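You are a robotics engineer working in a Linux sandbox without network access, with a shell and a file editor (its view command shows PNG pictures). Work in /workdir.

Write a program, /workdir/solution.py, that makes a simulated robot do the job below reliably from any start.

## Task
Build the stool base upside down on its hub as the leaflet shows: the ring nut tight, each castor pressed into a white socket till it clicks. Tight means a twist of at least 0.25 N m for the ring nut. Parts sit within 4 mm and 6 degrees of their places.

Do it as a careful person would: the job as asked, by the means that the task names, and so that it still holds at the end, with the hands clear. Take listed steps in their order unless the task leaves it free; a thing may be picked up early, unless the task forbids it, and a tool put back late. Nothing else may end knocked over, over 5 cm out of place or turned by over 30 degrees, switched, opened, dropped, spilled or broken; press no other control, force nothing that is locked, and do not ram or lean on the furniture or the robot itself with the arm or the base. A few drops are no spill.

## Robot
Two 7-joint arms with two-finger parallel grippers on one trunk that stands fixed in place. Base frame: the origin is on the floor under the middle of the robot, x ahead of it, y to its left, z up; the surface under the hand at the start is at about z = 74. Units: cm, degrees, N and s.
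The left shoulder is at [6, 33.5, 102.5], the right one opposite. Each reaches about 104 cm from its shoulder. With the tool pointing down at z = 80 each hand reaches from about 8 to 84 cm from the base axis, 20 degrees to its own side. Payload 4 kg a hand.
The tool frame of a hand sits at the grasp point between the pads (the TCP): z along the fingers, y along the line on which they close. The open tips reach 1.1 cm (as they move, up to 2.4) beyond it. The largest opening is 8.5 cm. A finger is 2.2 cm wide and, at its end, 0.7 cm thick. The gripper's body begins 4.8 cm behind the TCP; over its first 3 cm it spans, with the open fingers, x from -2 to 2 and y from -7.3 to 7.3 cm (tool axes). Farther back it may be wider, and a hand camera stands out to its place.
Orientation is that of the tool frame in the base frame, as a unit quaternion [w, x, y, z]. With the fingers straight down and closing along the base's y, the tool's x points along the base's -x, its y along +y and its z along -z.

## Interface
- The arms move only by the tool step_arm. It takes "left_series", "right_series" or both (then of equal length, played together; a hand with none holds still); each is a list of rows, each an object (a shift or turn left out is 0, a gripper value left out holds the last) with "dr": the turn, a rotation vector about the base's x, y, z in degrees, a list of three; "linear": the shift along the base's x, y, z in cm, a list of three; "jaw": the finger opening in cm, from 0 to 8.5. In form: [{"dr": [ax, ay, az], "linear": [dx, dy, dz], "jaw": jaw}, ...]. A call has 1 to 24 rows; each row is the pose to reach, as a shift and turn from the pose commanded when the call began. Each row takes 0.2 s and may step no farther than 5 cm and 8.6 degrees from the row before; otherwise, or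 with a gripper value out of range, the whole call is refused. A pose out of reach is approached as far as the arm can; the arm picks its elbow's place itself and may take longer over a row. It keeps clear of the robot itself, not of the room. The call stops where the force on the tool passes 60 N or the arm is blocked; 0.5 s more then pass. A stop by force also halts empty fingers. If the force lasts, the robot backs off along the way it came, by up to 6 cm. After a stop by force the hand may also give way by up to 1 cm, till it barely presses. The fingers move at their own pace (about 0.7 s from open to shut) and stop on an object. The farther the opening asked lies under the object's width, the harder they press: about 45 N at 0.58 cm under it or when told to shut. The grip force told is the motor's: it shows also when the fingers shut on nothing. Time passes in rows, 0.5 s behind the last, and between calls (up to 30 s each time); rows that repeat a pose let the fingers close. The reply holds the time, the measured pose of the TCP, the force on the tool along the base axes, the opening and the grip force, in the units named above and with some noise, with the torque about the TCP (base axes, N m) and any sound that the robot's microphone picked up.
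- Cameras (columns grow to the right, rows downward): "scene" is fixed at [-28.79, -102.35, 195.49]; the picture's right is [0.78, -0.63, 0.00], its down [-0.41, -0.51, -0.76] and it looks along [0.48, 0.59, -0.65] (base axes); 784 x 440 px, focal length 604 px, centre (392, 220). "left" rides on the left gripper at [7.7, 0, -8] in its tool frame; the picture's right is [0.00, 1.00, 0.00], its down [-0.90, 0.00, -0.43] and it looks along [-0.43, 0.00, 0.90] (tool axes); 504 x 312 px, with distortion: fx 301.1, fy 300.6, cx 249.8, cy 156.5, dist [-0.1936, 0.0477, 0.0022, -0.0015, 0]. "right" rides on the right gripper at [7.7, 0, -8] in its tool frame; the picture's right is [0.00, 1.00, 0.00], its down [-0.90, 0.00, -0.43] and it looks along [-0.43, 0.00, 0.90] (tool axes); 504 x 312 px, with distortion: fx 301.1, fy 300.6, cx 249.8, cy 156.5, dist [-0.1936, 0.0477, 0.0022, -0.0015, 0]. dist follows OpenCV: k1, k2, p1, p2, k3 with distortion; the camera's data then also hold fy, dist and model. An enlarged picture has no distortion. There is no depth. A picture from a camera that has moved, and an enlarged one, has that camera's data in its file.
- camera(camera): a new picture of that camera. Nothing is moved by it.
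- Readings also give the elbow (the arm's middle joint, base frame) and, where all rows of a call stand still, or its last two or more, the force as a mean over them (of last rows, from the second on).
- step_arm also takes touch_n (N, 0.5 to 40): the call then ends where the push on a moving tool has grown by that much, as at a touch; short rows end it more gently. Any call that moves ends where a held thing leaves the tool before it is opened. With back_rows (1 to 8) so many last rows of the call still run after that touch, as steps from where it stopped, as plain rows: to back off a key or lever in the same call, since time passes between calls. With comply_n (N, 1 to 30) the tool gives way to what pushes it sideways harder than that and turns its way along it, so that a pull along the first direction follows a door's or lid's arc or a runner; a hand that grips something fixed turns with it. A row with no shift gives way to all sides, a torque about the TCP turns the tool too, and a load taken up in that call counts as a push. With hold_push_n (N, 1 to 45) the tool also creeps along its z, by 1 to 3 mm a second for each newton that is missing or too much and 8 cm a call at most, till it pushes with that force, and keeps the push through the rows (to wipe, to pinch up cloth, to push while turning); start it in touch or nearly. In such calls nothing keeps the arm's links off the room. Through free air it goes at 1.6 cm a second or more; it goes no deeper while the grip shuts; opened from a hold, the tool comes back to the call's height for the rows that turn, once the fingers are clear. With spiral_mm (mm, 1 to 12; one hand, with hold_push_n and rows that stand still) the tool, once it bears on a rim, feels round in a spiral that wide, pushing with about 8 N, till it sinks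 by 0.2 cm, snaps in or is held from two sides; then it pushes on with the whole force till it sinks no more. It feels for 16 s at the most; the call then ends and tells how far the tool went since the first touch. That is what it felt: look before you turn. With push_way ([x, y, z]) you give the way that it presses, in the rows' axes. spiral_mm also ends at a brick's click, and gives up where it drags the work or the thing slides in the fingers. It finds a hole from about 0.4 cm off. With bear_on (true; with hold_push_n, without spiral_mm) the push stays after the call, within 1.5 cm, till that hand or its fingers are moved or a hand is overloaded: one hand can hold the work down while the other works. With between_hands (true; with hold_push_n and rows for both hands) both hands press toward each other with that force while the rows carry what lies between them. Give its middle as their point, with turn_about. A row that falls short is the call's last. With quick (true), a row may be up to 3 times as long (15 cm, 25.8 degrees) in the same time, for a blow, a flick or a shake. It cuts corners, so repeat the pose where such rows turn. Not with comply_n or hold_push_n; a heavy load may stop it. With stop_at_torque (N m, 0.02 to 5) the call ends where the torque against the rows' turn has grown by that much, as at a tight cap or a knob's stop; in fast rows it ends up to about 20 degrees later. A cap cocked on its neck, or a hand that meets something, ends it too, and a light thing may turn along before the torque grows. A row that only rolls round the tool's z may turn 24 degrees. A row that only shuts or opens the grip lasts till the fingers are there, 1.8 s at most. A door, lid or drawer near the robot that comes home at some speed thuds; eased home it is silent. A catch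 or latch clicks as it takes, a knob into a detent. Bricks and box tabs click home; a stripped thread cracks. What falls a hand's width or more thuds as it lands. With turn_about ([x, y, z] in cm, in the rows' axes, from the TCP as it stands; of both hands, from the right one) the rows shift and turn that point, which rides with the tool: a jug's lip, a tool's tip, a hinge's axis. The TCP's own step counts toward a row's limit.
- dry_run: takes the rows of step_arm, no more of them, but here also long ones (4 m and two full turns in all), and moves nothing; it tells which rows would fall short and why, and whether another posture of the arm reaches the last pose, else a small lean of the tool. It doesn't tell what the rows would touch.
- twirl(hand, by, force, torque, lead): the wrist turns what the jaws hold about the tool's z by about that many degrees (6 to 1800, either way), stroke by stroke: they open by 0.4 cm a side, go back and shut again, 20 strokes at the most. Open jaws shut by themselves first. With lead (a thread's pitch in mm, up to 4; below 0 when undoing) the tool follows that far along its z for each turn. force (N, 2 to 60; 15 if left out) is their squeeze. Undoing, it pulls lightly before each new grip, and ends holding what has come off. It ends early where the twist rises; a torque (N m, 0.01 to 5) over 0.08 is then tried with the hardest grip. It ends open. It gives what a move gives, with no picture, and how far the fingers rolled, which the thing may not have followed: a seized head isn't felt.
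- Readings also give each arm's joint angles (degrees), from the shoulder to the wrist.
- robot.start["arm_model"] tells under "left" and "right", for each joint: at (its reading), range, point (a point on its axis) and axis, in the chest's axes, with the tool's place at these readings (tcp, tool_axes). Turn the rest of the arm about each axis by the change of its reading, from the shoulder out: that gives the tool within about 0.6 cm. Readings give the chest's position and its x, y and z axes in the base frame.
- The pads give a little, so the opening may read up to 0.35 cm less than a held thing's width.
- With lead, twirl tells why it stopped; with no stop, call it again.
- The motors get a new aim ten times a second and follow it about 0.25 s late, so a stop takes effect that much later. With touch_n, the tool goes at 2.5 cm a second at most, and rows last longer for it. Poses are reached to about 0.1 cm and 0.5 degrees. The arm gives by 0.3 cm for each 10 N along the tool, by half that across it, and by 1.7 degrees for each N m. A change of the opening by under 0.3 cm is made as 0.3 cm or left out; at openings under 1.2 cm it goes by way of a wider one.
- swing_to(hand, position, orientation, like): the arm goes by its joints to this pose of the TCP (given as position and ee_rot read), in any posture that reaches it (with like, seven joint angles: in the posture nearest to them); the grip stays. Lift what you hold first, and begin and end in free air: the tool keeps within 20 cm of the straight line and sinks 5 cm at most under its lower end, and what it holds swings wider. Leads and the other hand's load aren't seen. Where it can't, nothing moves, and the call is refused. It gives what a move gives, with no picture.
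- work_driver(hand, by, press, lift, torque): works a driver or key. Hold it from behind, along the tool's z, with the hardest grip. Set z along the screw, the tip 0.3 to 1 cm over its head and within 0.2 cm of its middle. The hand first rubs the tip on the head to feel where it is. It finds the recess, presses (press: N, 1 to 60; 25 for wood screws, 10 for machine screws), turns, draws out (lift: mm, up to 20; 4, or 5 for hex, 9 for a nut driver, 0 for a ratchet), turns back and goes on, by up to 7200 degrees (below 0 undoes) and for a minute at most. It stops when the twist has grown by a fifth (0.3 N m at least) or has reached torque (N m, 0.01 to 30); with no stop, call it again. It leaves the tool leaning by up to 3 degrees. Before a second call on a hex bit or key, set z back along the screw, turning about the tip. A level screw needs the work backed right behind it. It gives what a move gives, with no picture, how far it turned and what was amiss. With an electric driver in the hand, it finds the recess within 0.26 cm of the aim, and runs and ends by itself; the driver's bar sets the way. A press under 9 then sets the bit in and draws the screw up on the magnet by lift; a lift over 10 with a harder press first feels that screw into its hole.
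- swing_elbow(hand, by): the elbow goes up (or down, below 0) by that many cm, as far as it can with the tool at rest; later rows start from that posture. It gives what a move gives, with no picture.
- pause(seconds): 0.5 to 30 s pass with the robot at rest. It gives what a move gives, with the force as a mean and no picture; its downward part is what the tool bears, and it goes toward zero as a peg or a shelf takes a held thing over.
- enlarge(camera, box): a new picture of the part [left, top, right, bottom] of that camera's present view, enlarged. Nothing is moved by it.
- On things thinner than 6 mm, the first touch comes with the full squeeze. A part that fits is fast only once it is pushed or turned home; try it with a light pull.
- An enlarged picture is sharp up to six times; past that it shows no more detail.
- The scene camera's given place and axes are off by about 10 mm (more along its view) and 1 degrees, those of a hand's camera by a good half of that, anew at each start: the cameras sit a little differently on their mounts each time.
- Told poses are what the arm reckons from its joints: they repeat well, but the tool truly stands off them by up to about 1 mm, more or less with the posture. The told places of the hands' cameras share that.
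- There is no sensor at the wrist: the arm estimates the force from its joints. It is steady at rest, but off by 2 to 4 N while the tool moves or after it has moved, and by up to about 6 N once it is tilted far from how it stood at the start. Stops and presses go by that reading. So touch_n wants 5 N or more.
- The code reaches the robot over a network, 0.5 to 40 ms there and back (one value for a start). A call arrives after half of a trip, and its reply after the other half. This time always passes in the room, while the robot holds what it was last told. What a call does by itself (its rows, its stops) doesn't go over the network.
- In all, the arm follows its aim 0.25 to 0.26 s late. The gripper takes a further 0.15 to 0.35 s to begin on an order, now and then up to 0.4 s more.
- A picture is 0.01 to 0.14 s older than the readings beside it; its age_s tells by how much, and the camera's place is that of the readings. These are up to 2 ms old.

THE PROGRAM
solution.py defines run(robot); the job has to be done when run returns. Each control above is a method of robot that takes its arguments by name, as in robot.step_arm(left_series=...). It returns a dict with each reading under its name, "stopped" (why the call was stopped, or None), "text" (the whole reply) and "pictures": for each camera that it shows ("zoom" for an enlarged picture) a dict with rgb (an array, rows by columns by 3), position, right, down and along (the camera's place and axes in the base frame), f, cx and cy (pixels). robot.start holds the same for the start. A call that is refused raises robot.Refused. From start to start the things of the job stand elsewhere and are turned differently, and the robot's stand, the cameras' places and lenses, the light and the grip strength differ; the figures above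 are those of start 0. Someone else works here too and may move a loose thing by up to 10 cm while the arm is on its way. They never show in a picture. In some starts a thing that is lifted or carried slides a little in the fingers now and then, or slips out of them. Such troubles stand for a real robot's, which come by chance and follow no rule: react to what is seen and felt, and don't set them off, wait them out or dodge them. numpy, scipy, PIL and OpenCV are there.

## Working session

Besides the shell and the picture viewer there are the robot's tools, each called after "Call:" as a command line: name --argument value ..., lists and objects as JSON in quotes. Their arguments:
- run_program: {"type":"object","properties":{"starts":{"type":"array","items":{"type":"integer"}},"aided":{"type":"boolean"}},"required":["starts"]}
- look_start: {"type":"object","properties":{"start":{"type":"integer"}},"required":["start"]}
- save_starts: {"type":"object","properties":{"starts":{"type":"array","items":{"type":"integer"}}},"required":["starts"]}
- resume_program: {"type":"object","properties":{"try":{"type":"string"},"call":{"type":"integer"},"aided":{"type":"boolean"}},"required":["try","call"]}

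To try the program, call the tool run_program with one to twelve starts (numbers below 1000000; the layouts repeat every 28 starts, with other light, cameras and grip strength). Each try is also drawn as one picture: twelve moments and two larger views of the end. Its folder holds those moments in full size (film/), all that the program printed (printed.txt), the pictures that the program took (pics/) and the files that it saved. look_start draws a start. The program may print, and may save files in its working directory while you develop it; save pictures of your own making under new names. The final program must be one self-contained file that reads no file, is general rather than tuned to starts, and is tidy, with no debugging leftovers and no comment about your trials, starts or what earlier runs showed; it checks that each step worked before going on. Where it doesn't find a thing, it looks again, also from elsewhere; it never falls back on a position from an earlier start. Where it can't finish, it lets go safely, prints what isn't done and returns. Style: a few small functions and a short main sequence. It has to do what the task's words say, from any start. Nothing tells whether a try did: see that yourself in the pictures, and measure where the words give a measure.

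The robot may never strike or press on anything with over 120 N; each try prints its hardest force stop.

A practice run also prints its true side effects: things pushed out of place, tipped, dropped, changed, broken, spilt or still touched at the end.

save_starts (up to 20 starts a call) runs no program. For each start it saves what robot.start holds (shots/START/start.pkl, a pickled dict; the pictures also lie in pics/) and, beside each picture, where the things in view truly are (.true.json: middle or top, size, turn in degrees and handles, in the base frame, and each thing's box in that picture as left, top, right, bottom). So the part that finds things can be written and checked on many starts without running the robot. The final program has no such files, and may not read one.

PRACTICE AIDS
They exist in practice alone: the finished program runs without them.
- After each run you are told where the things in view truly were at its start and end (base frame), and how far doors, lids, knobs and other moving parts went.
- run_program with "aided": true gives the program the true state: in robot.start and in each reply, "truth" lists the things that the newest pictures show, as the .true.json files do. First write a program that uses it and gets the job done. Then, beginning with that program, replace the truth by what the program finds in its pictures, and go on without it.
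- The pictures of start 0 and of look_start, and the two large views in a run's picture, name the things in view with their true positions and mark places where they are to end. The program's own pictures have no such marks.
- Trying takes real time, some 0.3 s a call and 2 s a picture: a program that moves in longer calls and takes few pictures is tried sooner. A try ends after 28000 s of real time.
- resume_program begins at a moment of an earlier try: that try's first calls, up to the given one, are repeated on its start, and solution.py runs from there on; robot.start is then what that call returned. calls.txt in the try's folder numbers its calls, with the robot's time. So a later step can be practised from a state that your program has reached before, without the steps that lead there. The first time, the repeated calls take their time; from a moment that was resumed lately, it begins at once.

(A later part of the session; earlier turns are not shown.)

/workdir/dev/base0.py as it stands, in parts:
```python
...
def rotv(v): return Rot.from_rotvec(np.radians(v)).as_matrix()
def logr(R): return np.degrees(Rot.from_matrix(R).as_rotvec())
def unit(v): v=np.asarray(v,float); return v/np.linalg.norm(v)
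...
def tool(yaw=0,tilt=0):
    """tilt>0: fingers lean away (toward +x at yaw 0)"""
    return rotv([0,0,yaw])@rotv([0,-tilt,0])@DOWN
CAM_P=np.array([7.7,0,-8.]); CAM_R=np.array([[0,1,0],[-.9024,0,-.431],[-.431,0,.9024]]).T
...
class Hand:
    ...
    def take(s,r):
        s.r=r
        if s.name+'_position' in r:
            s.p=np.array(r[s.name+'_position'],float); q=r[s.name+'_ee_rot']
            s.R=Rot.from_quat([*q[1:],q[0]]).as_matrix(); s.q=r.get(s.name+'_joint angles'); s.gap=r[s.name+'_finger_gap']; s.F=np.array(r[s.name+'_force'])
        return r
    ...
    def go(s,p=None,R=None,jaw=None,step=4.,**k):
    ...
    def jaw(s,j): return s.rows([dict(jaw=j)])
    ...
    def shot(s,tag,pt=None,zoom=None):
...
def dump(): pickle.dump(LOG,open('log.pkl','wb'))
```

View /workdir/v/a.png

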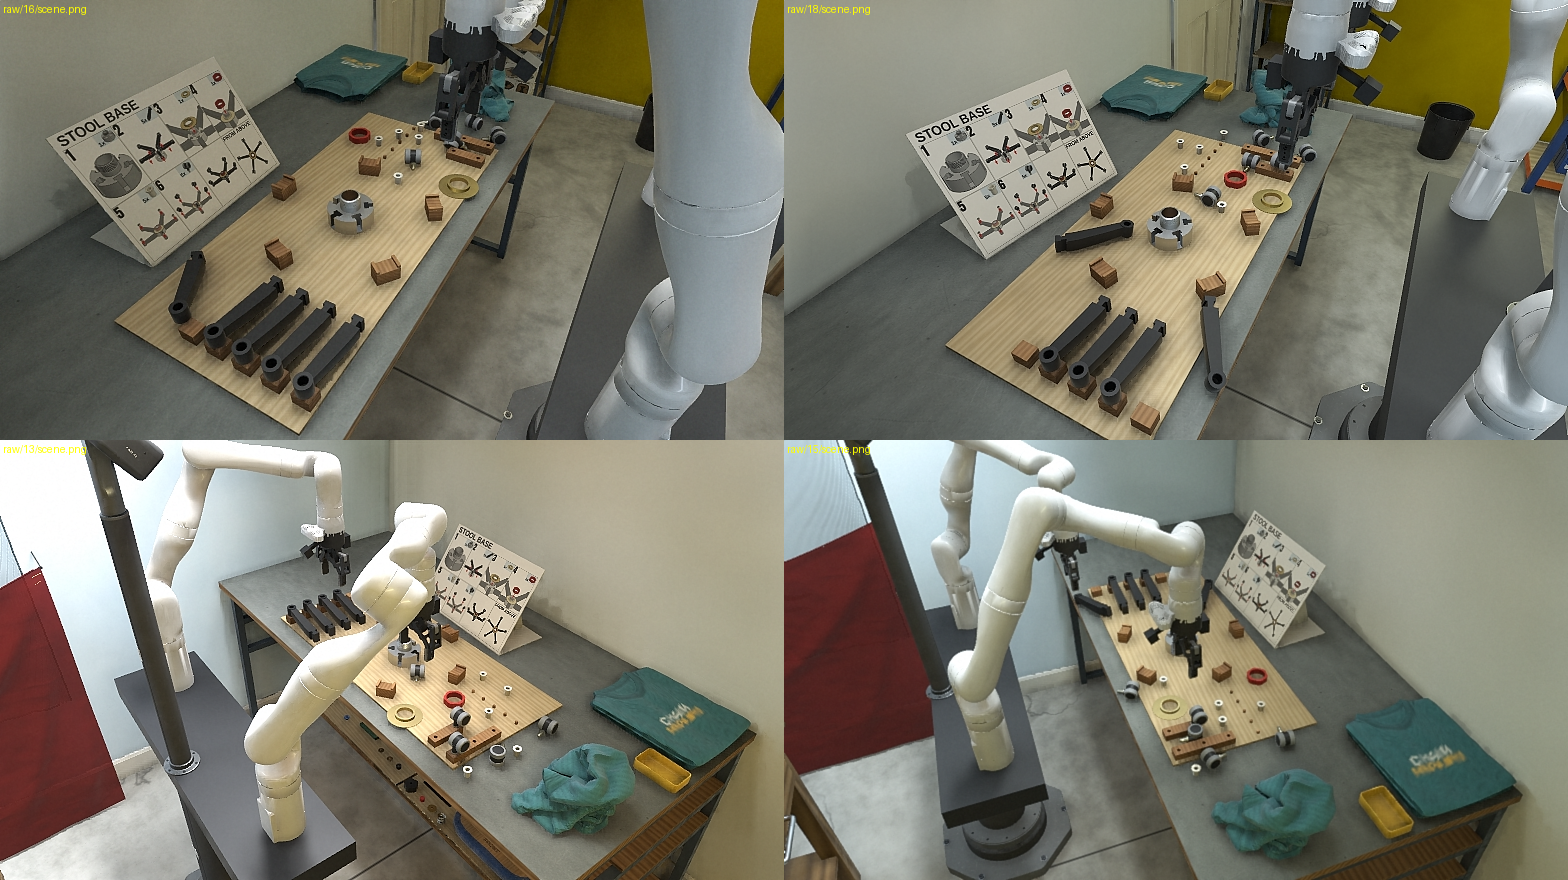

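```bash
cd /workdir; cat >> dev/base0.py <<'EOF'

L1,L2,L3=42.08,31.44,30.95
LIM=np.array([175,126,175,145,175,117,175.])
def rz(a):
    c,s,o=np.cos(a),np.sin(a),np.zeros_like(a); return np.stack([c,-s,o,s,c,o,o,o,o+1],-1).reshape(a.shape+(3,3))
def ry(a):
    c,s,o=np.cos(a),np.sin(a),np.zeros_like(a); return np.stack([c,o,s,o,o+1,o,-s,o,c],-1).reshape(a.shape+(3,3))
def ik(name,p,R):
    side=1 if name=='left' else -1
    S=np.array([6,33*side,102.5]); d=p-L3*R[:,2]-S; D=np.linalg.norm(d); u=d/D
    a=(L1**2-L2**2+D*D)/(2*D); h=np.sqrt(max(L1**2-a*a,1)); v0=unit([0,0,1]-u[2]*u); v1=np.cross(u,v0)
    psi=np.radians(np.arange(-70,71,10.))
    E=a*u+h*(np.cos(psi)[:,None]*v0+np.sin(psi)[:,None]*v1)
    q1=np.arctan2(E[:,1],E[:,0]); q2=np.arctan2(np.hypot(E[:,0],E[:,1]),E[:,2]); A=rz(q1)@ry(q2)
    f=np.einsum('nji,nj->ni',A,d-E); q3=np.arctan2(f[:,1],f[:,0]); q4=np.arctan2(np.hypot(f[:,0],f[:,1]),f[:,2])
    M=(A@rz(q3)@ry(q4)).transpose(0,2,1)@R@np.diag([-1,-1,1.])
    q5=np.arctan2(M[:,1,2],M[:,0,2]); q6=np.arccos(np.clip(M[:,2,2],-1,1)); q7=np.arctan2(M[:,2,1],-M[:,2,0])
    q=np.degrees(np.stack([-q1,q2,q3,q4,q5,q6,q7],-1)); q[:,::2]*=side
    q=np.vstack([q,q*[1,1,1,1,1,-1,1]+[0,0,0,0,180,0,180]]); q=(q+180)%360-180
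    m=(LIM-abs(q)).min(1); sc=np.minimum(m,20)-np.tile(abs(np.degrees(psi)),2)*.15
    i=sc.argmax(); return q[i],min(m[i],(L1+L2-D)*5)
def swing(s,p,R):
    q,m=ik(s.name,np.array(p,float),R); x=Rot.from_matrix(R).as_quat()
    try: r=s.take(s.robot.swing_to(hand=s.name,position=list(map(float,p)),orientation=[x[3],*x[:3]],like=list(q)))
    except s.robot.Refused as e: print('refused',p,m,e); return False
    print('swing',np.round(p,1),'m %.0f'%m,q.round(),s.q,'err %.2f %.2f'%(np.linalg.norm(s.p-p),np.linalg.norm(logr(R@s.R.T))),r['stopped'],r['time_s']); return True
Hand.swing=swing
def view(pt,dist,yaw,elev,roll=0):
    R=tool(yaw,elev-25.53); ax=R@CAM_R[:,2]; R=rotv(ax*roll)@R; c=np.array(pt)-dist*ax; return c-R@CAM_P,R
EOF
cat > dev/e2.py <<'EOF'
def run(robot):
    L,Q=Hand(robot,'left'),Hand(robot,'right')
    hub=np.array([67,10,79.])
    # calibration views of the hub
    for H,O,park in ((L,Q,[42,-45,108]),(Q,L,[42,45,108])):
        O.swing(park,tool(0,10))
        sg=1 if H is L else -1
        for yaw,el,d in [(0,35,40),(0,25,27),(-70*sg,25,27),(70*sg,15,28),(180,10,30),(130*sg,5,27),(-120*sg,15,27),(-30*sg,60,27),(0,68,30)]:
            p,R=view(hub,d,yaw,el)
            if ik(H.name,p,R)[1]<3: print('skip',yaw,el); continue
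            if H.p[2]<96: H.go(H.p+[-3,0,96-H.p[2]])
            H.swing(p+[0,0,3],R); H.go(p,R); H.shot('wide'); H.shot('hub',hub,d/14)
        H.go(H.p+[-5,0,10])
    # gripper seen by the other hand
    Q.swing([42,-45,108],tool(0,10))
    c=np.array([48,8,100.])
    L.swing(c,tool(90))
    Q.swing(*view(c+[0,0,9],42,90,90)); Q.shot('grip')
    L.go(c,tool(90-45));L.go(c,tool(0)); L.q
    for j in (8.5,6,4,2,0):
        L.jaw(j); Q.shot('grip_side'); Q.shot('grip_sidez',c+[0,0,3],2.2)
    L.go(c,tool(-45));L.go(c,tool(-90));Q.shot('grip')
    for j in (0,2,4,6,8.5):
        L.jaw(j); Q.shot('grip_frontz',c+[0,0,3],2.2); L.shot('own')
    dump()
EOF
cat dev/base0.py dev/e2.py > solution.py
```

```text
(no output)
```

Call:
run_program --starts '[1]'

```text
start 1: the program ran to its end; ended at 199 s after 106 calls; force stops 0; side effects: none; picture: runs/005_start1/film.png
truly, at the start (base frame, cm): stool leg middle [50.2, 44.8, 77.8], turned 90.0 degrees; white socket middle [78.6, -13.6, 76.1], turned -70.0 degrees; stool leg middle [56.3, 44.8, 77.8], turned 90.0 degrees; white socket middle [71.6, -15.7, 76.1], turned 69.0 degrees; stool leg middle [62.4, 44.8, 77.8], turned 90.0 degrees; white socket middle [83.1, -13.5, 76.1], turned -175.0 degrees; stool leg middle [84.5, 25.9, 76.8], turned -90.0 degrees; white socket middle [77.7, -37.4, 75.2], turned 62.0 degrees; stool leg middle [78.1, 47.1, 76.8], turned 30.0 degrees; white socket middle [76.5, -32.4, 76.1], turned 171.0 degrees; clamp plate middle [53.0, -14.5, 75.4], turned -8.0 degrees; stool castor middle [45.5, -35.7, 76.0], turned 44.0 degrees; stool castor middle [60.1, -25.9, 76.9], turned -13.0 degrees; stool castor middle [62.3, -2.9, 76.9], turned -70.0 degrees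; stool castor middle [68.7, -22.5, 76.9], turned -94.0 degrees; stool castor middle [65.1, -37.0, 76.0], turned -124.0 degrees
truly, at the end (base frame, cm): stool leg middle [50.2, 44.8, 77.8], turned 90.0 degrees; white socket middle [78.6, -13.6, 76.1], turned -70.0 degrees; stool leg middle [56.3, 44.8, 77.8], turned 90.0 degrees; white socket middle [71.6, -15.7, 76.1], turned 69.0 degrees; stool leg middle [62.4, 44.8, 77.8], turned 90.0 degrees; white socket middle [83.1, -13.5, 76.1], turned -175.0 degrees; stool leg middle [84.5, 25.9, 76.8], turned -90.0 degrees; white socket middle [77.7, -37.4, 75.2], turned 62.0 degrees; stool leg middle [78.1, 47.1, 76.8], turned 30.0 degrees; white socket middle [76.5, -32.4, 76.1], turned 171.0 degrees; clamp plate middle [53.0, -14.5, 75.4], turned -8.0 degrees; stool castor middle [45.5, -35.7, 76.0], turned 44.0 degrees; stool castor middle [60.1, -25.9, 76.9], turned -13.0 degrees; stool castor middle [62.3, -2.9, 76.9], turned -70.0 degrees; stool castor middle [68.7, -22.5, 76.9], turned -94.0 degrees; stool castor middle [65.1, -37.0, 76.0], turned -124.0 degrees
2.   5.  77. 151.] [27.6, 23.2, -1.2, 71.3, 4.8, 77.4, 150.6] err 0.04 0.47 None 17.4
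swing [63.2 10.  98.4] m 21 [ 17.  47. -13.  47.   9.  87. 154.] [17.1, 47.3, -12.3, 46.9, 8.8, 86.9, 153.8] err 0.08 0.12 None 20.2
swing [65.7 13.6 98.4] m 25 [  18.   49.    0.   43.    0.   89. -128.] [18.8, 48.7, 2.4, 43.1, -1.7, 88.8, -126.8] err 0.08 0.43 None 37.3
swing [66.6  8.9 99.8] m 13 [ 17.  54.   0.  31. -11.  96.  92.] [16.7, 53.9, 0.0, 30.9, -10.4, 95.7, 92.3] err 0.13 0.23 None 50.7
swing [ 66.9  10.  101.8] m 46 [ 24.  39.   0.  58.   7.  69. -25.] [23.8, 38.6, 0.6, 58.1, 6.0, 69.1, -24.6] err 0.08 0.23 None 58.9
swing [65.7 11.6 98.7] m 60 [ 14.  35.   0.  72. -14.  57.  42.] [12.9, 35.4, -1.8, 71.4, -12.8, 57.2, 41.4] err 0.08 0.32 None 63.9
swing [67.4 10.8 98.8] m 18 [ 25.  52.   0.  36.  10.  91. -85.] [24.9, 52.1, 1.0, 36.2, 9.5, 90.8, -84.1] err 0.05 0.31 None 72.7
swing [56.2 16.3 93.3] m 28 [  13.   20.    0.  117.  -46.   13. -120.] [12.2, 20.4, -0.6, 117.0, -45.8, 13.3, -120.3] err 0.06 0.25 None 78.4
swing [50.3 10.  92.5] m 20 [ 45.  22.   0. 125.  90.  28.  55.] [42.8, 21.5, -1.7, 124.7, 88.7, 28.5, 55.6] err 0.02 0.46 None 89.9
swing [ 42  45 108] m 26 [  42.    7.   71.   98.  -12.   71. -149.] [39.9, 3.1, 65.7, 99.6, -7.3, 70.2, -152.7] err 0.07 0.29 None 103.9
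swing [ 53.   10.  108.1] m 17 [ 46.  44.   0.  36.   7.  94. 135.] [45.1, 44.1, -1.8, 35.0, 8.1, 94.4, 134.9] err 0.05 0.13 None 119.0
skip 0 25
skip 70 25
skip -70 15
swing [ 66.9  10.  101.8] m -2 [ 39.  65.   0.   3.  10.  99. -37.] [39.0, 66.0, -8.6, 2.2, 18.3, 99.1, -36.6] err 0.21 0.50 None 129.3
swing [65.7  8.4 98.7] m 32 [32. 47.  0. 49. -7. 65. 20.] [32.0, 47.6, 0.2, 48.2, -7.3, 65.0, 20.1] err 0.04 0.19 None 134.1
skip 120 15
swing [56.2  3.7 93.3] m 19 [ 39.  30.   0. 101.  18.  16. 156.] [36.5, 29.7, -2.7, 100.7, 21.7, 16.3, 152.5] err 0.03 0.37 None 143.0
swing [50.3 10.  92.5] m 51 [61. 37.  0. 94. 60. 43. 75.] [62.5, 36.9, 2.0, 94.4, 58.9, 42.0, 75.6] err 0.03 0.12 None 149.3
swing [ 42 -45 108] m 26 [  42.    7.   71.   98.  -12.   71. -149.] [40.7, 2.6, 66.2, 100.0, -7.1, 69.8, -152.7] err 0.01 0.27 None 163.5
swing [ 48.   8. 100.] m 44 [31. 27.  0. 80.  0. 73. 59.] [29.8, 26.7, -1.2, 80.1, 0.6, 73.3, 58.9] err 0.11 0.20 None 174.8
swing [ 48.  -23.5 112.5] m 20 [-24.  25.   0.  92. -56.  97. -55.] [-23.0, 25.2, 1.3, 92.6, -56.5, 97.3, -54.5] err 0.06 0.10 None 180.4
go left [ 48.   8. 100.] err [0.23 8.93] None [-1.7, 72.4, -115.8, 79.9, 75.7, 117.4, 175.5]
```

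```bash
cd /workdir; cat > dev/show.py <<'EOF'
import pickle,sys,numpy as np
from PIL import Image,ImageDraw
def grid(ims,cols,out,labels=None,scale=1):
    ims=[Image.fromarray(i) for i in ims]
    if scale!=1: ims=[i.resize((int(i.width*scale),int(i.height*scale)),Image.LANCZOS) for i in ims]
    w=max(i.width for i in ims);h=max(i.height for i in ims)
    M=Image.new('RGB',(w*cols,h*((len(ims)+cols-1)//cols)));d=ImageDraw.Draw(M)
    for k,i in enumerate(ims):
        M.paste(i,(k%cols*w,k//cols*h))
        if labels: d.text((k%cols*w+3,k//cols*h+3),str(labels[k]),fill=(255,0,255))
    M.save(out)
if __name__=='__main__':
    L=pickle.load(open(sys.argv[1]+'/log.pkl','rb'))
    sel=[(i,l) for i,l in enumerate(L) if l['tag'] in sys.argv[3:] or str(i) in sys.argv[3:]]
    grid([l['pic']['rgb'] for i,l in sel],3,sys.argv[2],[f"{i} {l['tag']}" for i,l in sel])
EOF
python3 - <<'EOF'
import pickle
L=pickle.load(open('/workdir/runs/005_start1/log.pkl','rb'))
print([(i,l['tag']) for i,l in enumerate(L)][26:])
EOF
python3 dev/show.py runs/005_start1 v/a.png grip 31 39 40 42 44 46 48 50 43 47 51
```

```text
[(26, 'wide'), (27, 'hub'), (28, 'grip'), (29, 'grip_side'), (30, 'grip_sidez'), (31, 'grip_side'), (32, 'grip_sidez'), (33, 'grip_side'), (34, 'grip_sidez'), (35, 'grip_side'), (36, 'grip_sidez'), (37, 'grip_side'), (38, 'grip_sidez'), (39, 'grip'), (40, 'grip_frontz'), (41, 'own'), (42, 'grip_frontz'), (43, 'own'), (44, 'grip_frontz'), (45, 'own'), (46, 'grip_frontz'), (47, 'own'), (48, 'grip_frontz'), (49, 'own')]
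```

View /workdir/v/a.png

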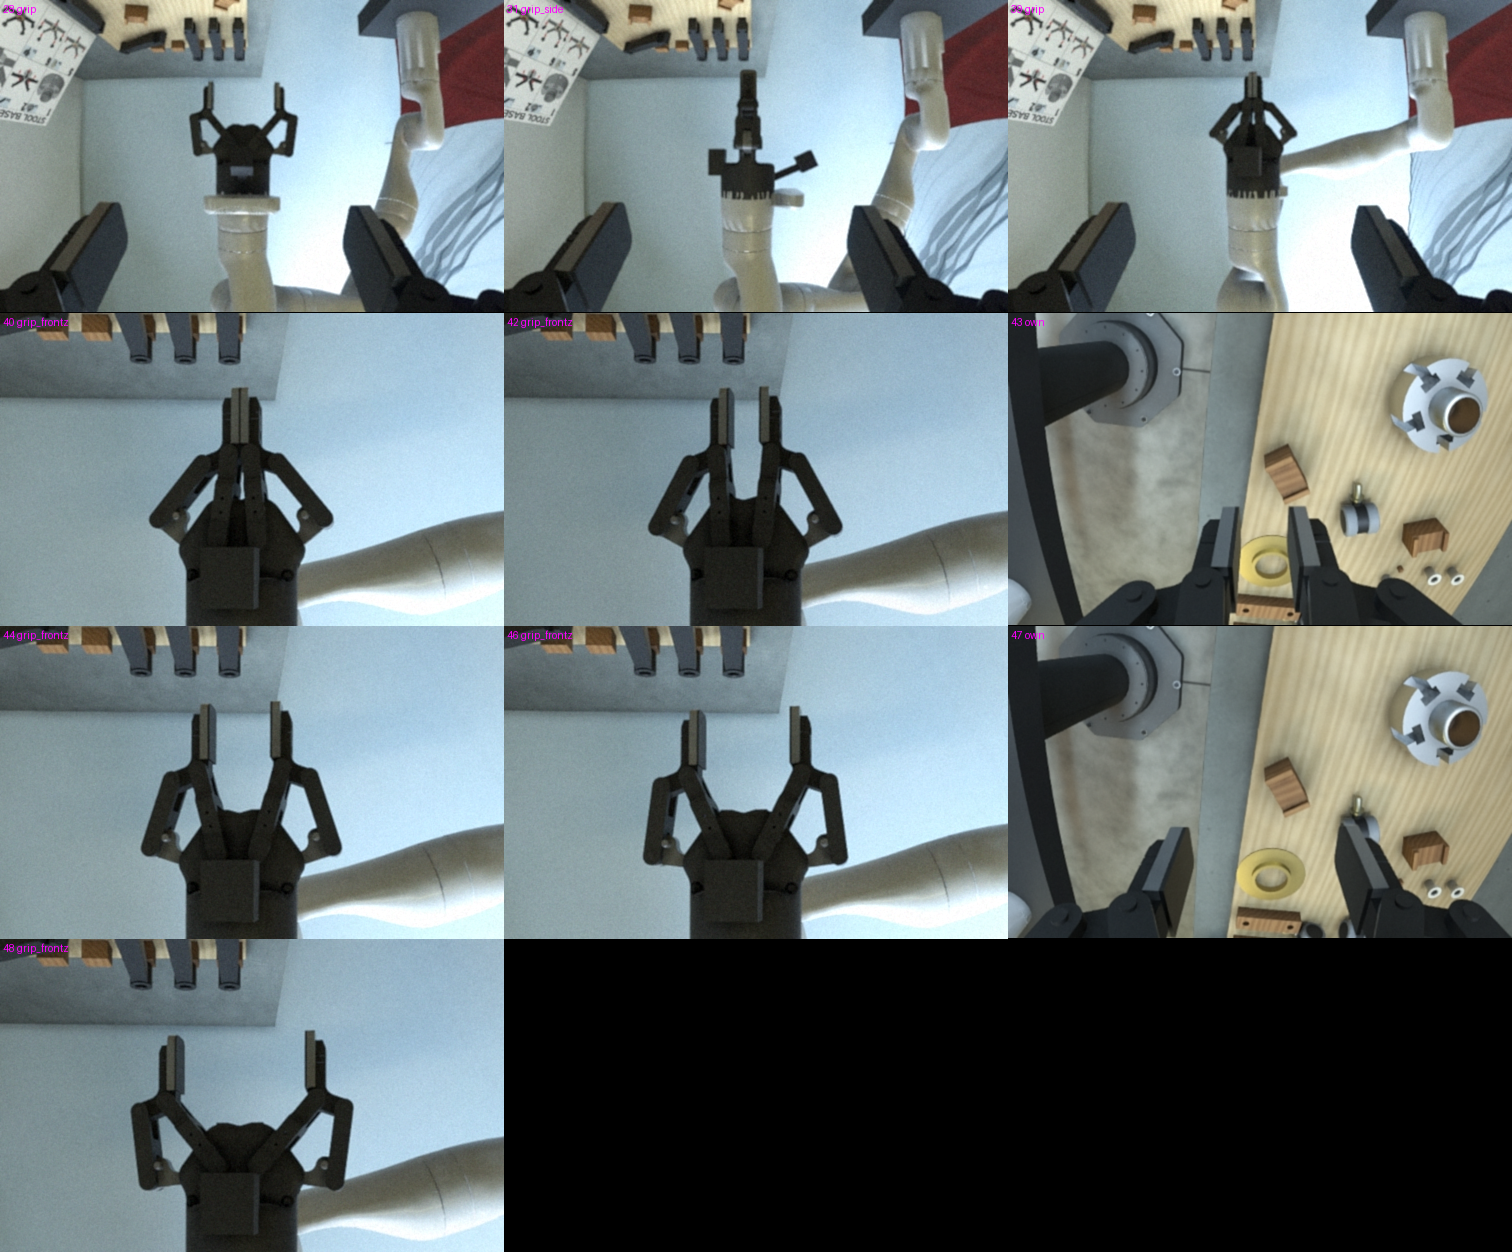

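```bash
cd /workdir; cat > dev/ortho.py <<'EOF'
import numpy as np,cv2,pickle
def proj(pic,X,mount=None):
    R=np.array([pic['right'],pic['down'],pic['along']]).T; p=np.array(pic['position'])
    if mount is not None: p=p+R@mount[0]; R=R@mount[1]
    c=(X-p)@R; x,y=c[...,0]/c[...,2],c[...,1]/c[...,2]
    if 'dist' in pic:
        k1,k2,p1,p2,k3=pic['dist']; r=x*x+y*y; k=1+k1*r+k2*r*r
        x,y=x*k+2*p1*x*y+p2*(r+2*x*x),y*k+p1*(r+2*y*y)+2*p2*x*y
    return np.stack([pic['f']*x+pic['cx'],pic.get('fy',pic['f'])*y+pic['cy']],-1)
def ortho(pic,o,ex,ey,xr,yr,ppc=30,gamma=1,mount=None,step=1):
    xs=np.arange(xr[0],xr[1],1/ppc); ys=np.arange(yr[1],yr[0],-1/ppc)
    X=np.array(o)+xs[None,:,None]*np.array(ex)+ys[:,None,None]*np.array(ey)
    uv=proj(pic,X,mount).astype(np.float32)
    im=cv2.remap(pic['rgb'],uv[...,0],uv[...,1],cv2.INTER_CUBIC)
    im=(255*(im/255.)**gamma).astype(np.uint8); ov=im.copy()
    for x in np.arange(np.ceil(xr[0]),xr[1],step):
        u=int(round((x-xr[0])*ppc)); cv2.line(ov,(u,0),(u,len(ys)),(255,0,0) if x==0 else (0,255,0),1); cv2.putText(im,'%g'%x,(u+1,10),0,.33,(255,0,255))
    for y in np.arange(np.ceil(yr[0]),yr[1],step):
        v=int(round((yr[1]-y)*ppc)); cv2.line(ov,(0,v),(len(xs),v),(255,0,0) if y==0 else (0,255,0),1); cv2.putText(im,'%g'%y,(1,v-1),0,.33,(255,0,255))
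    return cv2.addWeighted(im,.78,ov,.22,0)
EOF
cd dev; python3 - <<'EOF'
from ortho import *; from show import grid
L=pickle.load(open('../runs/005_start1/log.pkl','rb'))
c=[48,8,100]
ims=[ortho(L[31]['pic'],c,[-1,0,0],[0,0,-1],(-9,13),(-20,4),24,.6),ortho(L[28]['pic'],c,[-1,0,0],[0,0,-1],(-11,11),(-20,4),24,.6),ortho(L[32]['pic'],c,[-1,0,0],[0,0,-1],(-4,11),(-12,4),35,.5)]
ims+=[ortho(L[i]['pic'],c,[-1,0,0],[0,0,-1],(-7.5,7.5),(-11,4),35,.5) for i in (42,46,48)]
grid(ims,3,'../v/a.png')
EOF
```

```text
(no output)
```

View /workdir/v/a.png

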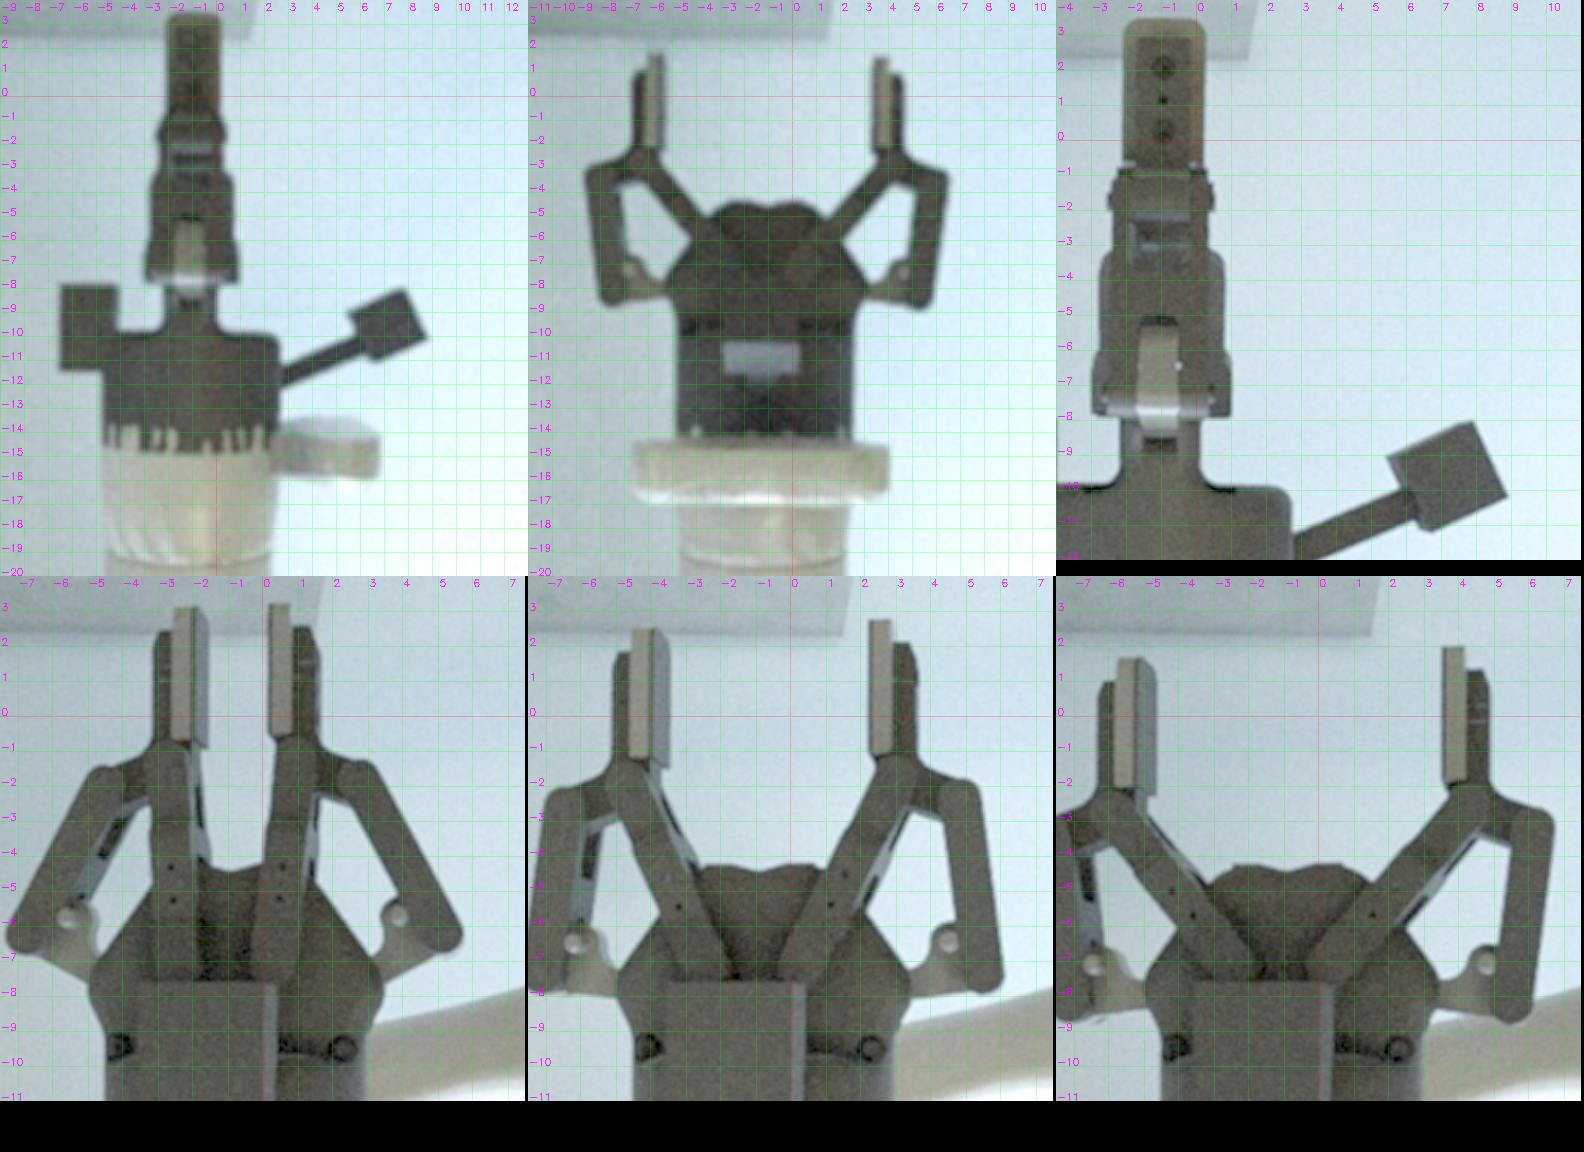

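```bash
cd /workdir; cat > dev/e3.py <<'EOF'
def calib(H,hub):
    sg=1 if H.name=='left' else -1
    for yaw,el,d in [(0,35,40),(-70*sg,25,27),(180,10,30),(130*sg,5,27),(-30*sg,60,27),(0,68,30),(10*sg,45,24)]:
        p,R=view(hub,d,yaw,el)
        if ik(H.name,p,R)[1]<3: continue
        if H.p[2]<96: H.go(H.p+[-3,0,96-H.p[2]])
        H.swing(p+[0,0,3],R); H.go(p,R); H.shot('hub',hub,d/14)
    H.go(H.p+[-5,0,12])
def pick(H,p,R,open_,shut):
    p=np.array(p,float)
    H.swing(p+[0,0,16],R); H.go(p+[0,0,7],R,jaw=open_); H.shot('pre'); H.go(p,R,touch_n=8); print('at',H.p,H.r['stopped'])
    H.jaw(shut); print('gap',H.gap,H.r[H.name+'_gripper_force']); H.go(p+[0,0,16],R); H.shot('held')
def put(H,p,R,open_):
    p=np.array(p,float)
    H.swing(p+[0,0,16],R); H.go(p+[0,0,2],R); H.go(p+[0,0,.05],R,touch_n=8); H.jaw(open_); H.go(p+[0,0,16],R)
def run(robot):
    L,Q=Hand(robot,'left'),Hand(robot,'right')
    hub=np.array([67,10,79.])
    Q.swing([42,-45,108],tool(0,10)); calib(L,hub); L.swing([42,45,108],tool(0,10)); calib(Q,hub)
    # leg, seen by the right camera
    c=np.array([48,8,100.])
    Q.swing([42,-45,108],tool(0,10))
    g=[56.3,44.8,79.6]
    pick(L,g,tool(90),5,0)
    L.swing(c,tool(90));
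    Q.swing(*view(c+[0,0,-1],30,90,90))
    for y in (90,135,180,225,270):
        L.go(c,tool(y)); Q.shot('leg',c+[0,0,-1.5],1.3 if y%180==0 else 3)
        if y==180:
            Q.shot('leg',c+[-6,0,-2.5],4); Q.shot('leg',c+[6,0,-.5],4); Q.shot('leg',c+[0,0,-2],1.4)
    L.go(c,tool(180))
    L.go(c,rotv([-80,0,0])@tool(180)); Q.shot('leg',c+[0,0,0],1.3);Q.shot('leg',c+[-6,-3,0],4); Q.shot('leg',c+[6,-1,0],4)
    L.go(c,tool(180))
    Q.swing([42,-45,108],tool(0,10))
    put(L,g,tool(90),5)
    L.swing(*view(c+[0,-10,-1],26,-90,90)); c=c+[0,-10,0]
    for tag,g,R,o,z in (('sock',[71.6,-15.7,78.3],tool(180),4,5),('castor',[60.1,-25.9,77.9],tool(180-13),6.5,3),('plate',[53,-14.5,77.3],tool(180),7,2)):
        pick(Q,g,R,o,0); Q.swing(c,tool(180))
        for y in (180,135,90):
            Q.go(c,tool(y)); L.shot(tag,c+[0,0,-2],z)
        Q.go(c,tool(180));Q.go(c,rotv([80,0,0])@tool(180)); L.shot(tag,c+[0,2,0],z); Q.go(c,tool(180))
        put(Q,g,R,o)
    dump()
EOF
cat dev/base0.py dev/e3.py > solution.py
```

```text
(no output)
```

Call:
run_program --starts '[1]' --aided true

```text
start 1: the program ran to its end; ended at 332 s after 155 calls; force stops 0; side effects: none; picture: runs/006_start1/film.png
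truly, at the start (base frame, cm): stool leg middle [50.2, 44.8, 77.8], turned 90.0 degrees; white socket middle [78.6, -13.6, 76.1], turned -70.0 degrees; stool leg middle [56.3, 44.8, 77.8], turned 90.0 degrees; white socket middle [71.6, -15.7, 76.1], turned 69.0 degrees; stool leg middle [62.4, 44.8, 77.8], turned 90.0 degrees; white socket middle [83.1, -13.5, 76.1], turned -175.0 degrees; stool leg middle [84.5, 25.9, 76.8], turned -90.0 degrees; white socket middle [77.7, -37.4, 75.2], turned 62.0 degrees; stool leg middle [78.1, 47.1, 76.8], turned 30.0 degrees; white socket middle [76.5, -32.4, 76.1], turned 171.0 degrees; clamp plate middle [53.0, -14.5, 75.4], turned -8.0 degrees; stool castor middle [45.5, -35.7, 76.0], turned 44.0 degrees; stool castor middle [60.1, -25.9, 76.9], turned -13.0 degrees; stool castor middle [62.3, -2.9, 76.9], turned -70.0 degrees; stool castor middle [68.7, -22.5, 76.9], turned -94.0 degrees; stool castor middle [65.1, -37.0, 76.0], turned -124.0 degrees
truly, at the end (base frame, cm): stool leg middle [50.2, 44.8, 77.8], turned 90.0 degrees; white socket middle [78.6, -13.6, 76.1], turned -70.0 degrees; stool leg middle [56.3, 44.8, 77.8], turned 90.0 degrees; white socket middle [71.6, -15.7, 76.1], turned 72.0 degrees; stool leg middle [62.4, 44.8, 77.8], turned 90.0 degrees; white socket middle [83.1, -13.5, 76.1], turned -175.0 degrees; stool leg middle [84.5, 25.9, 76.8], turned -90.0 degrees; white socket middle [77.7, -37.4, 75.2], turned 62.0 degrees; stool leg middle [78.1, 47.1, 76.8], turned 30.0 degrees; white socket middle [76.5, -32.4, 76.1], turned 171.0 degrees; clamp plate middle [53.0, -14.6, 75.4], turned -8.0 degrees; stool castor middle [45.5, -35.7, 76.0], turned 44.0 degrees; stool castor middle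 [60.0, -25.9, 76.9], turned -17.0 degrees; stool castor middle [62.3, -2.9, 76.9], turned -70.0 degrees; stool castor middle [68.7, -22.5, 76.9], turned -94.0 degrees; stool castor middle [65.1, -37.0, 76.0], turned -124.0 degrees
 42 -45 108] m 26 [  42.    7.   71.   98.  -12.   71. -149.] [42.4, 2.8, 68.4, 100.0, -7.5, 70.0, -152.3] err 0.07 0.19 None 210.0
swing [56.3 44.8 95.6] m 49 [-13.  32.   0.  79.   0.  68. 103.] [-14.0, 32.4, -1.2, 79.2, 0.7, 68.5, 102.6] err 0.07 0.23 None 217.1
swing [ 48.   13.5 102.5] m 38 [-11.  30.   0. 106. -64.  79. -43.] [-11.4, 30.4, 0.1, 106.5, -64.4, 79.0, -42.8] err 0.05 0.23 None 230.3
swing [ 71.6 -15.7  94.3] m 10 [ 15.  60.   0.  27.   0.  93. -15.] [14.8, 59.7, 0.8, 27.4, -0.8, 92.7, -14.4] err 0.06 0.32 None 237.9
at [ 71.59 -15.7   78.29] None
gap 2.26 48.0
swing [ 48.  -2. 100.] m 41 [ 36.  31.   0.  73.   0.  76. -36.] [35.9, 31.0, -0.6, 73.0, 0.2, 76.0, -36.4] err 0.05 0.16 None 248.6
swing [ 71.6 -15.7  94.3] m 10 [ 15.  60.   0.  27.   0.  93. -15.] [14.4, 60.0, -0.7, 26.8, 0.3, 93.2, -14.6] err 0.05 0.28 None 263.8
swing [ 60.1 -25.9  93.9] m 48 [  7.  37.   0.  74.   0.  69. -20.] [7.9, 36.6, 1.2, 74.7, -0.9, 68.4, -19.3] err 0.05 0.49 None 271.9
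go right [ 60.1 -25.9  77.9] err [0.81 0.34] stopped in row 2 (right hand): the force on the tool changed by as much as was asked; the commanded pose now lies on the row's line, as far along as the tool got [8.3, 48.0, 1.4, 83.9, -1.0, 48.4, -19.8]
at [ 60.07 -25.87  78.71] stopped in row 2 (right hand): the force on the tool changed by as much as was asked; the commanded pose now lies on the row's line, as far along as the tool got
gap 4.29 47.2
go right [ 60.1 -25.9  93.9] err [0.48 0.43] None [8.0, 36.7, 1.3, 75.2, -1.2, 67.9, -19.3]
swing [ 48.  -2. 100.] m 41 [ 36.  31.   0.  73.   0.  76. -36.] [35.7, 31.2, -0.9, 72.5, 0.4, 76.5, -36.5] err 0.06 0.23 None 281.6
swing [ 60.1 -25.9  93.9] m 48 [  7.  37.   0.  74.   0.  69. -20.] [7.7, 36.9, 1.0, 74.1, -0.9, 69.2, -19.5] err 0.11 0.33 None 296.3
go right [ 60.1 -25.9  78. ] err [1.19 0.34] stopped in row 1 (right hand): the force on the tool changed by as much as was asked; the commanded pose now lies on the row's line, as far along as the tool got [8.3, 47.5, 1.3, 83.8, -0.8, 48.7, -19.9]
swing [ 53.  -14.5  93.3] m 53 [ 21.  32.   0.  84.   0.  64. -21.] [21.3, 32.0, -0.1, 84.2, 0.1, 63.8, -21.4] err 0.04 0.00 None 302.8
at [ 52.99 -14.52  77.3 ] None
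gap 5.62 48.4
swing [ 48.  -2. 100.] m 41 [ 36.  31.   0.  73.   0.  76. -36.] [35.7, 31.0, -1.2, 72.9, 0.7, 76.0, -36.9] err 0.08 0.11 None 312.3
swing [ 53.  -14.5  93.3] m 53 [ 21.  32.   0.  84.   0.  64. -21.] [21.2, 32.0, -0.1, 84.2, 0.0, 63.8, -21.4] err 0.08 0.28 None 326.6
```

```bash
cd /workdir; python3 dev/show.py runs/006_start1 v/a.png leg held;  python3 dev/show.py runs/006_start1 v/b.png sock castor plate
```

```text
(no output)
```

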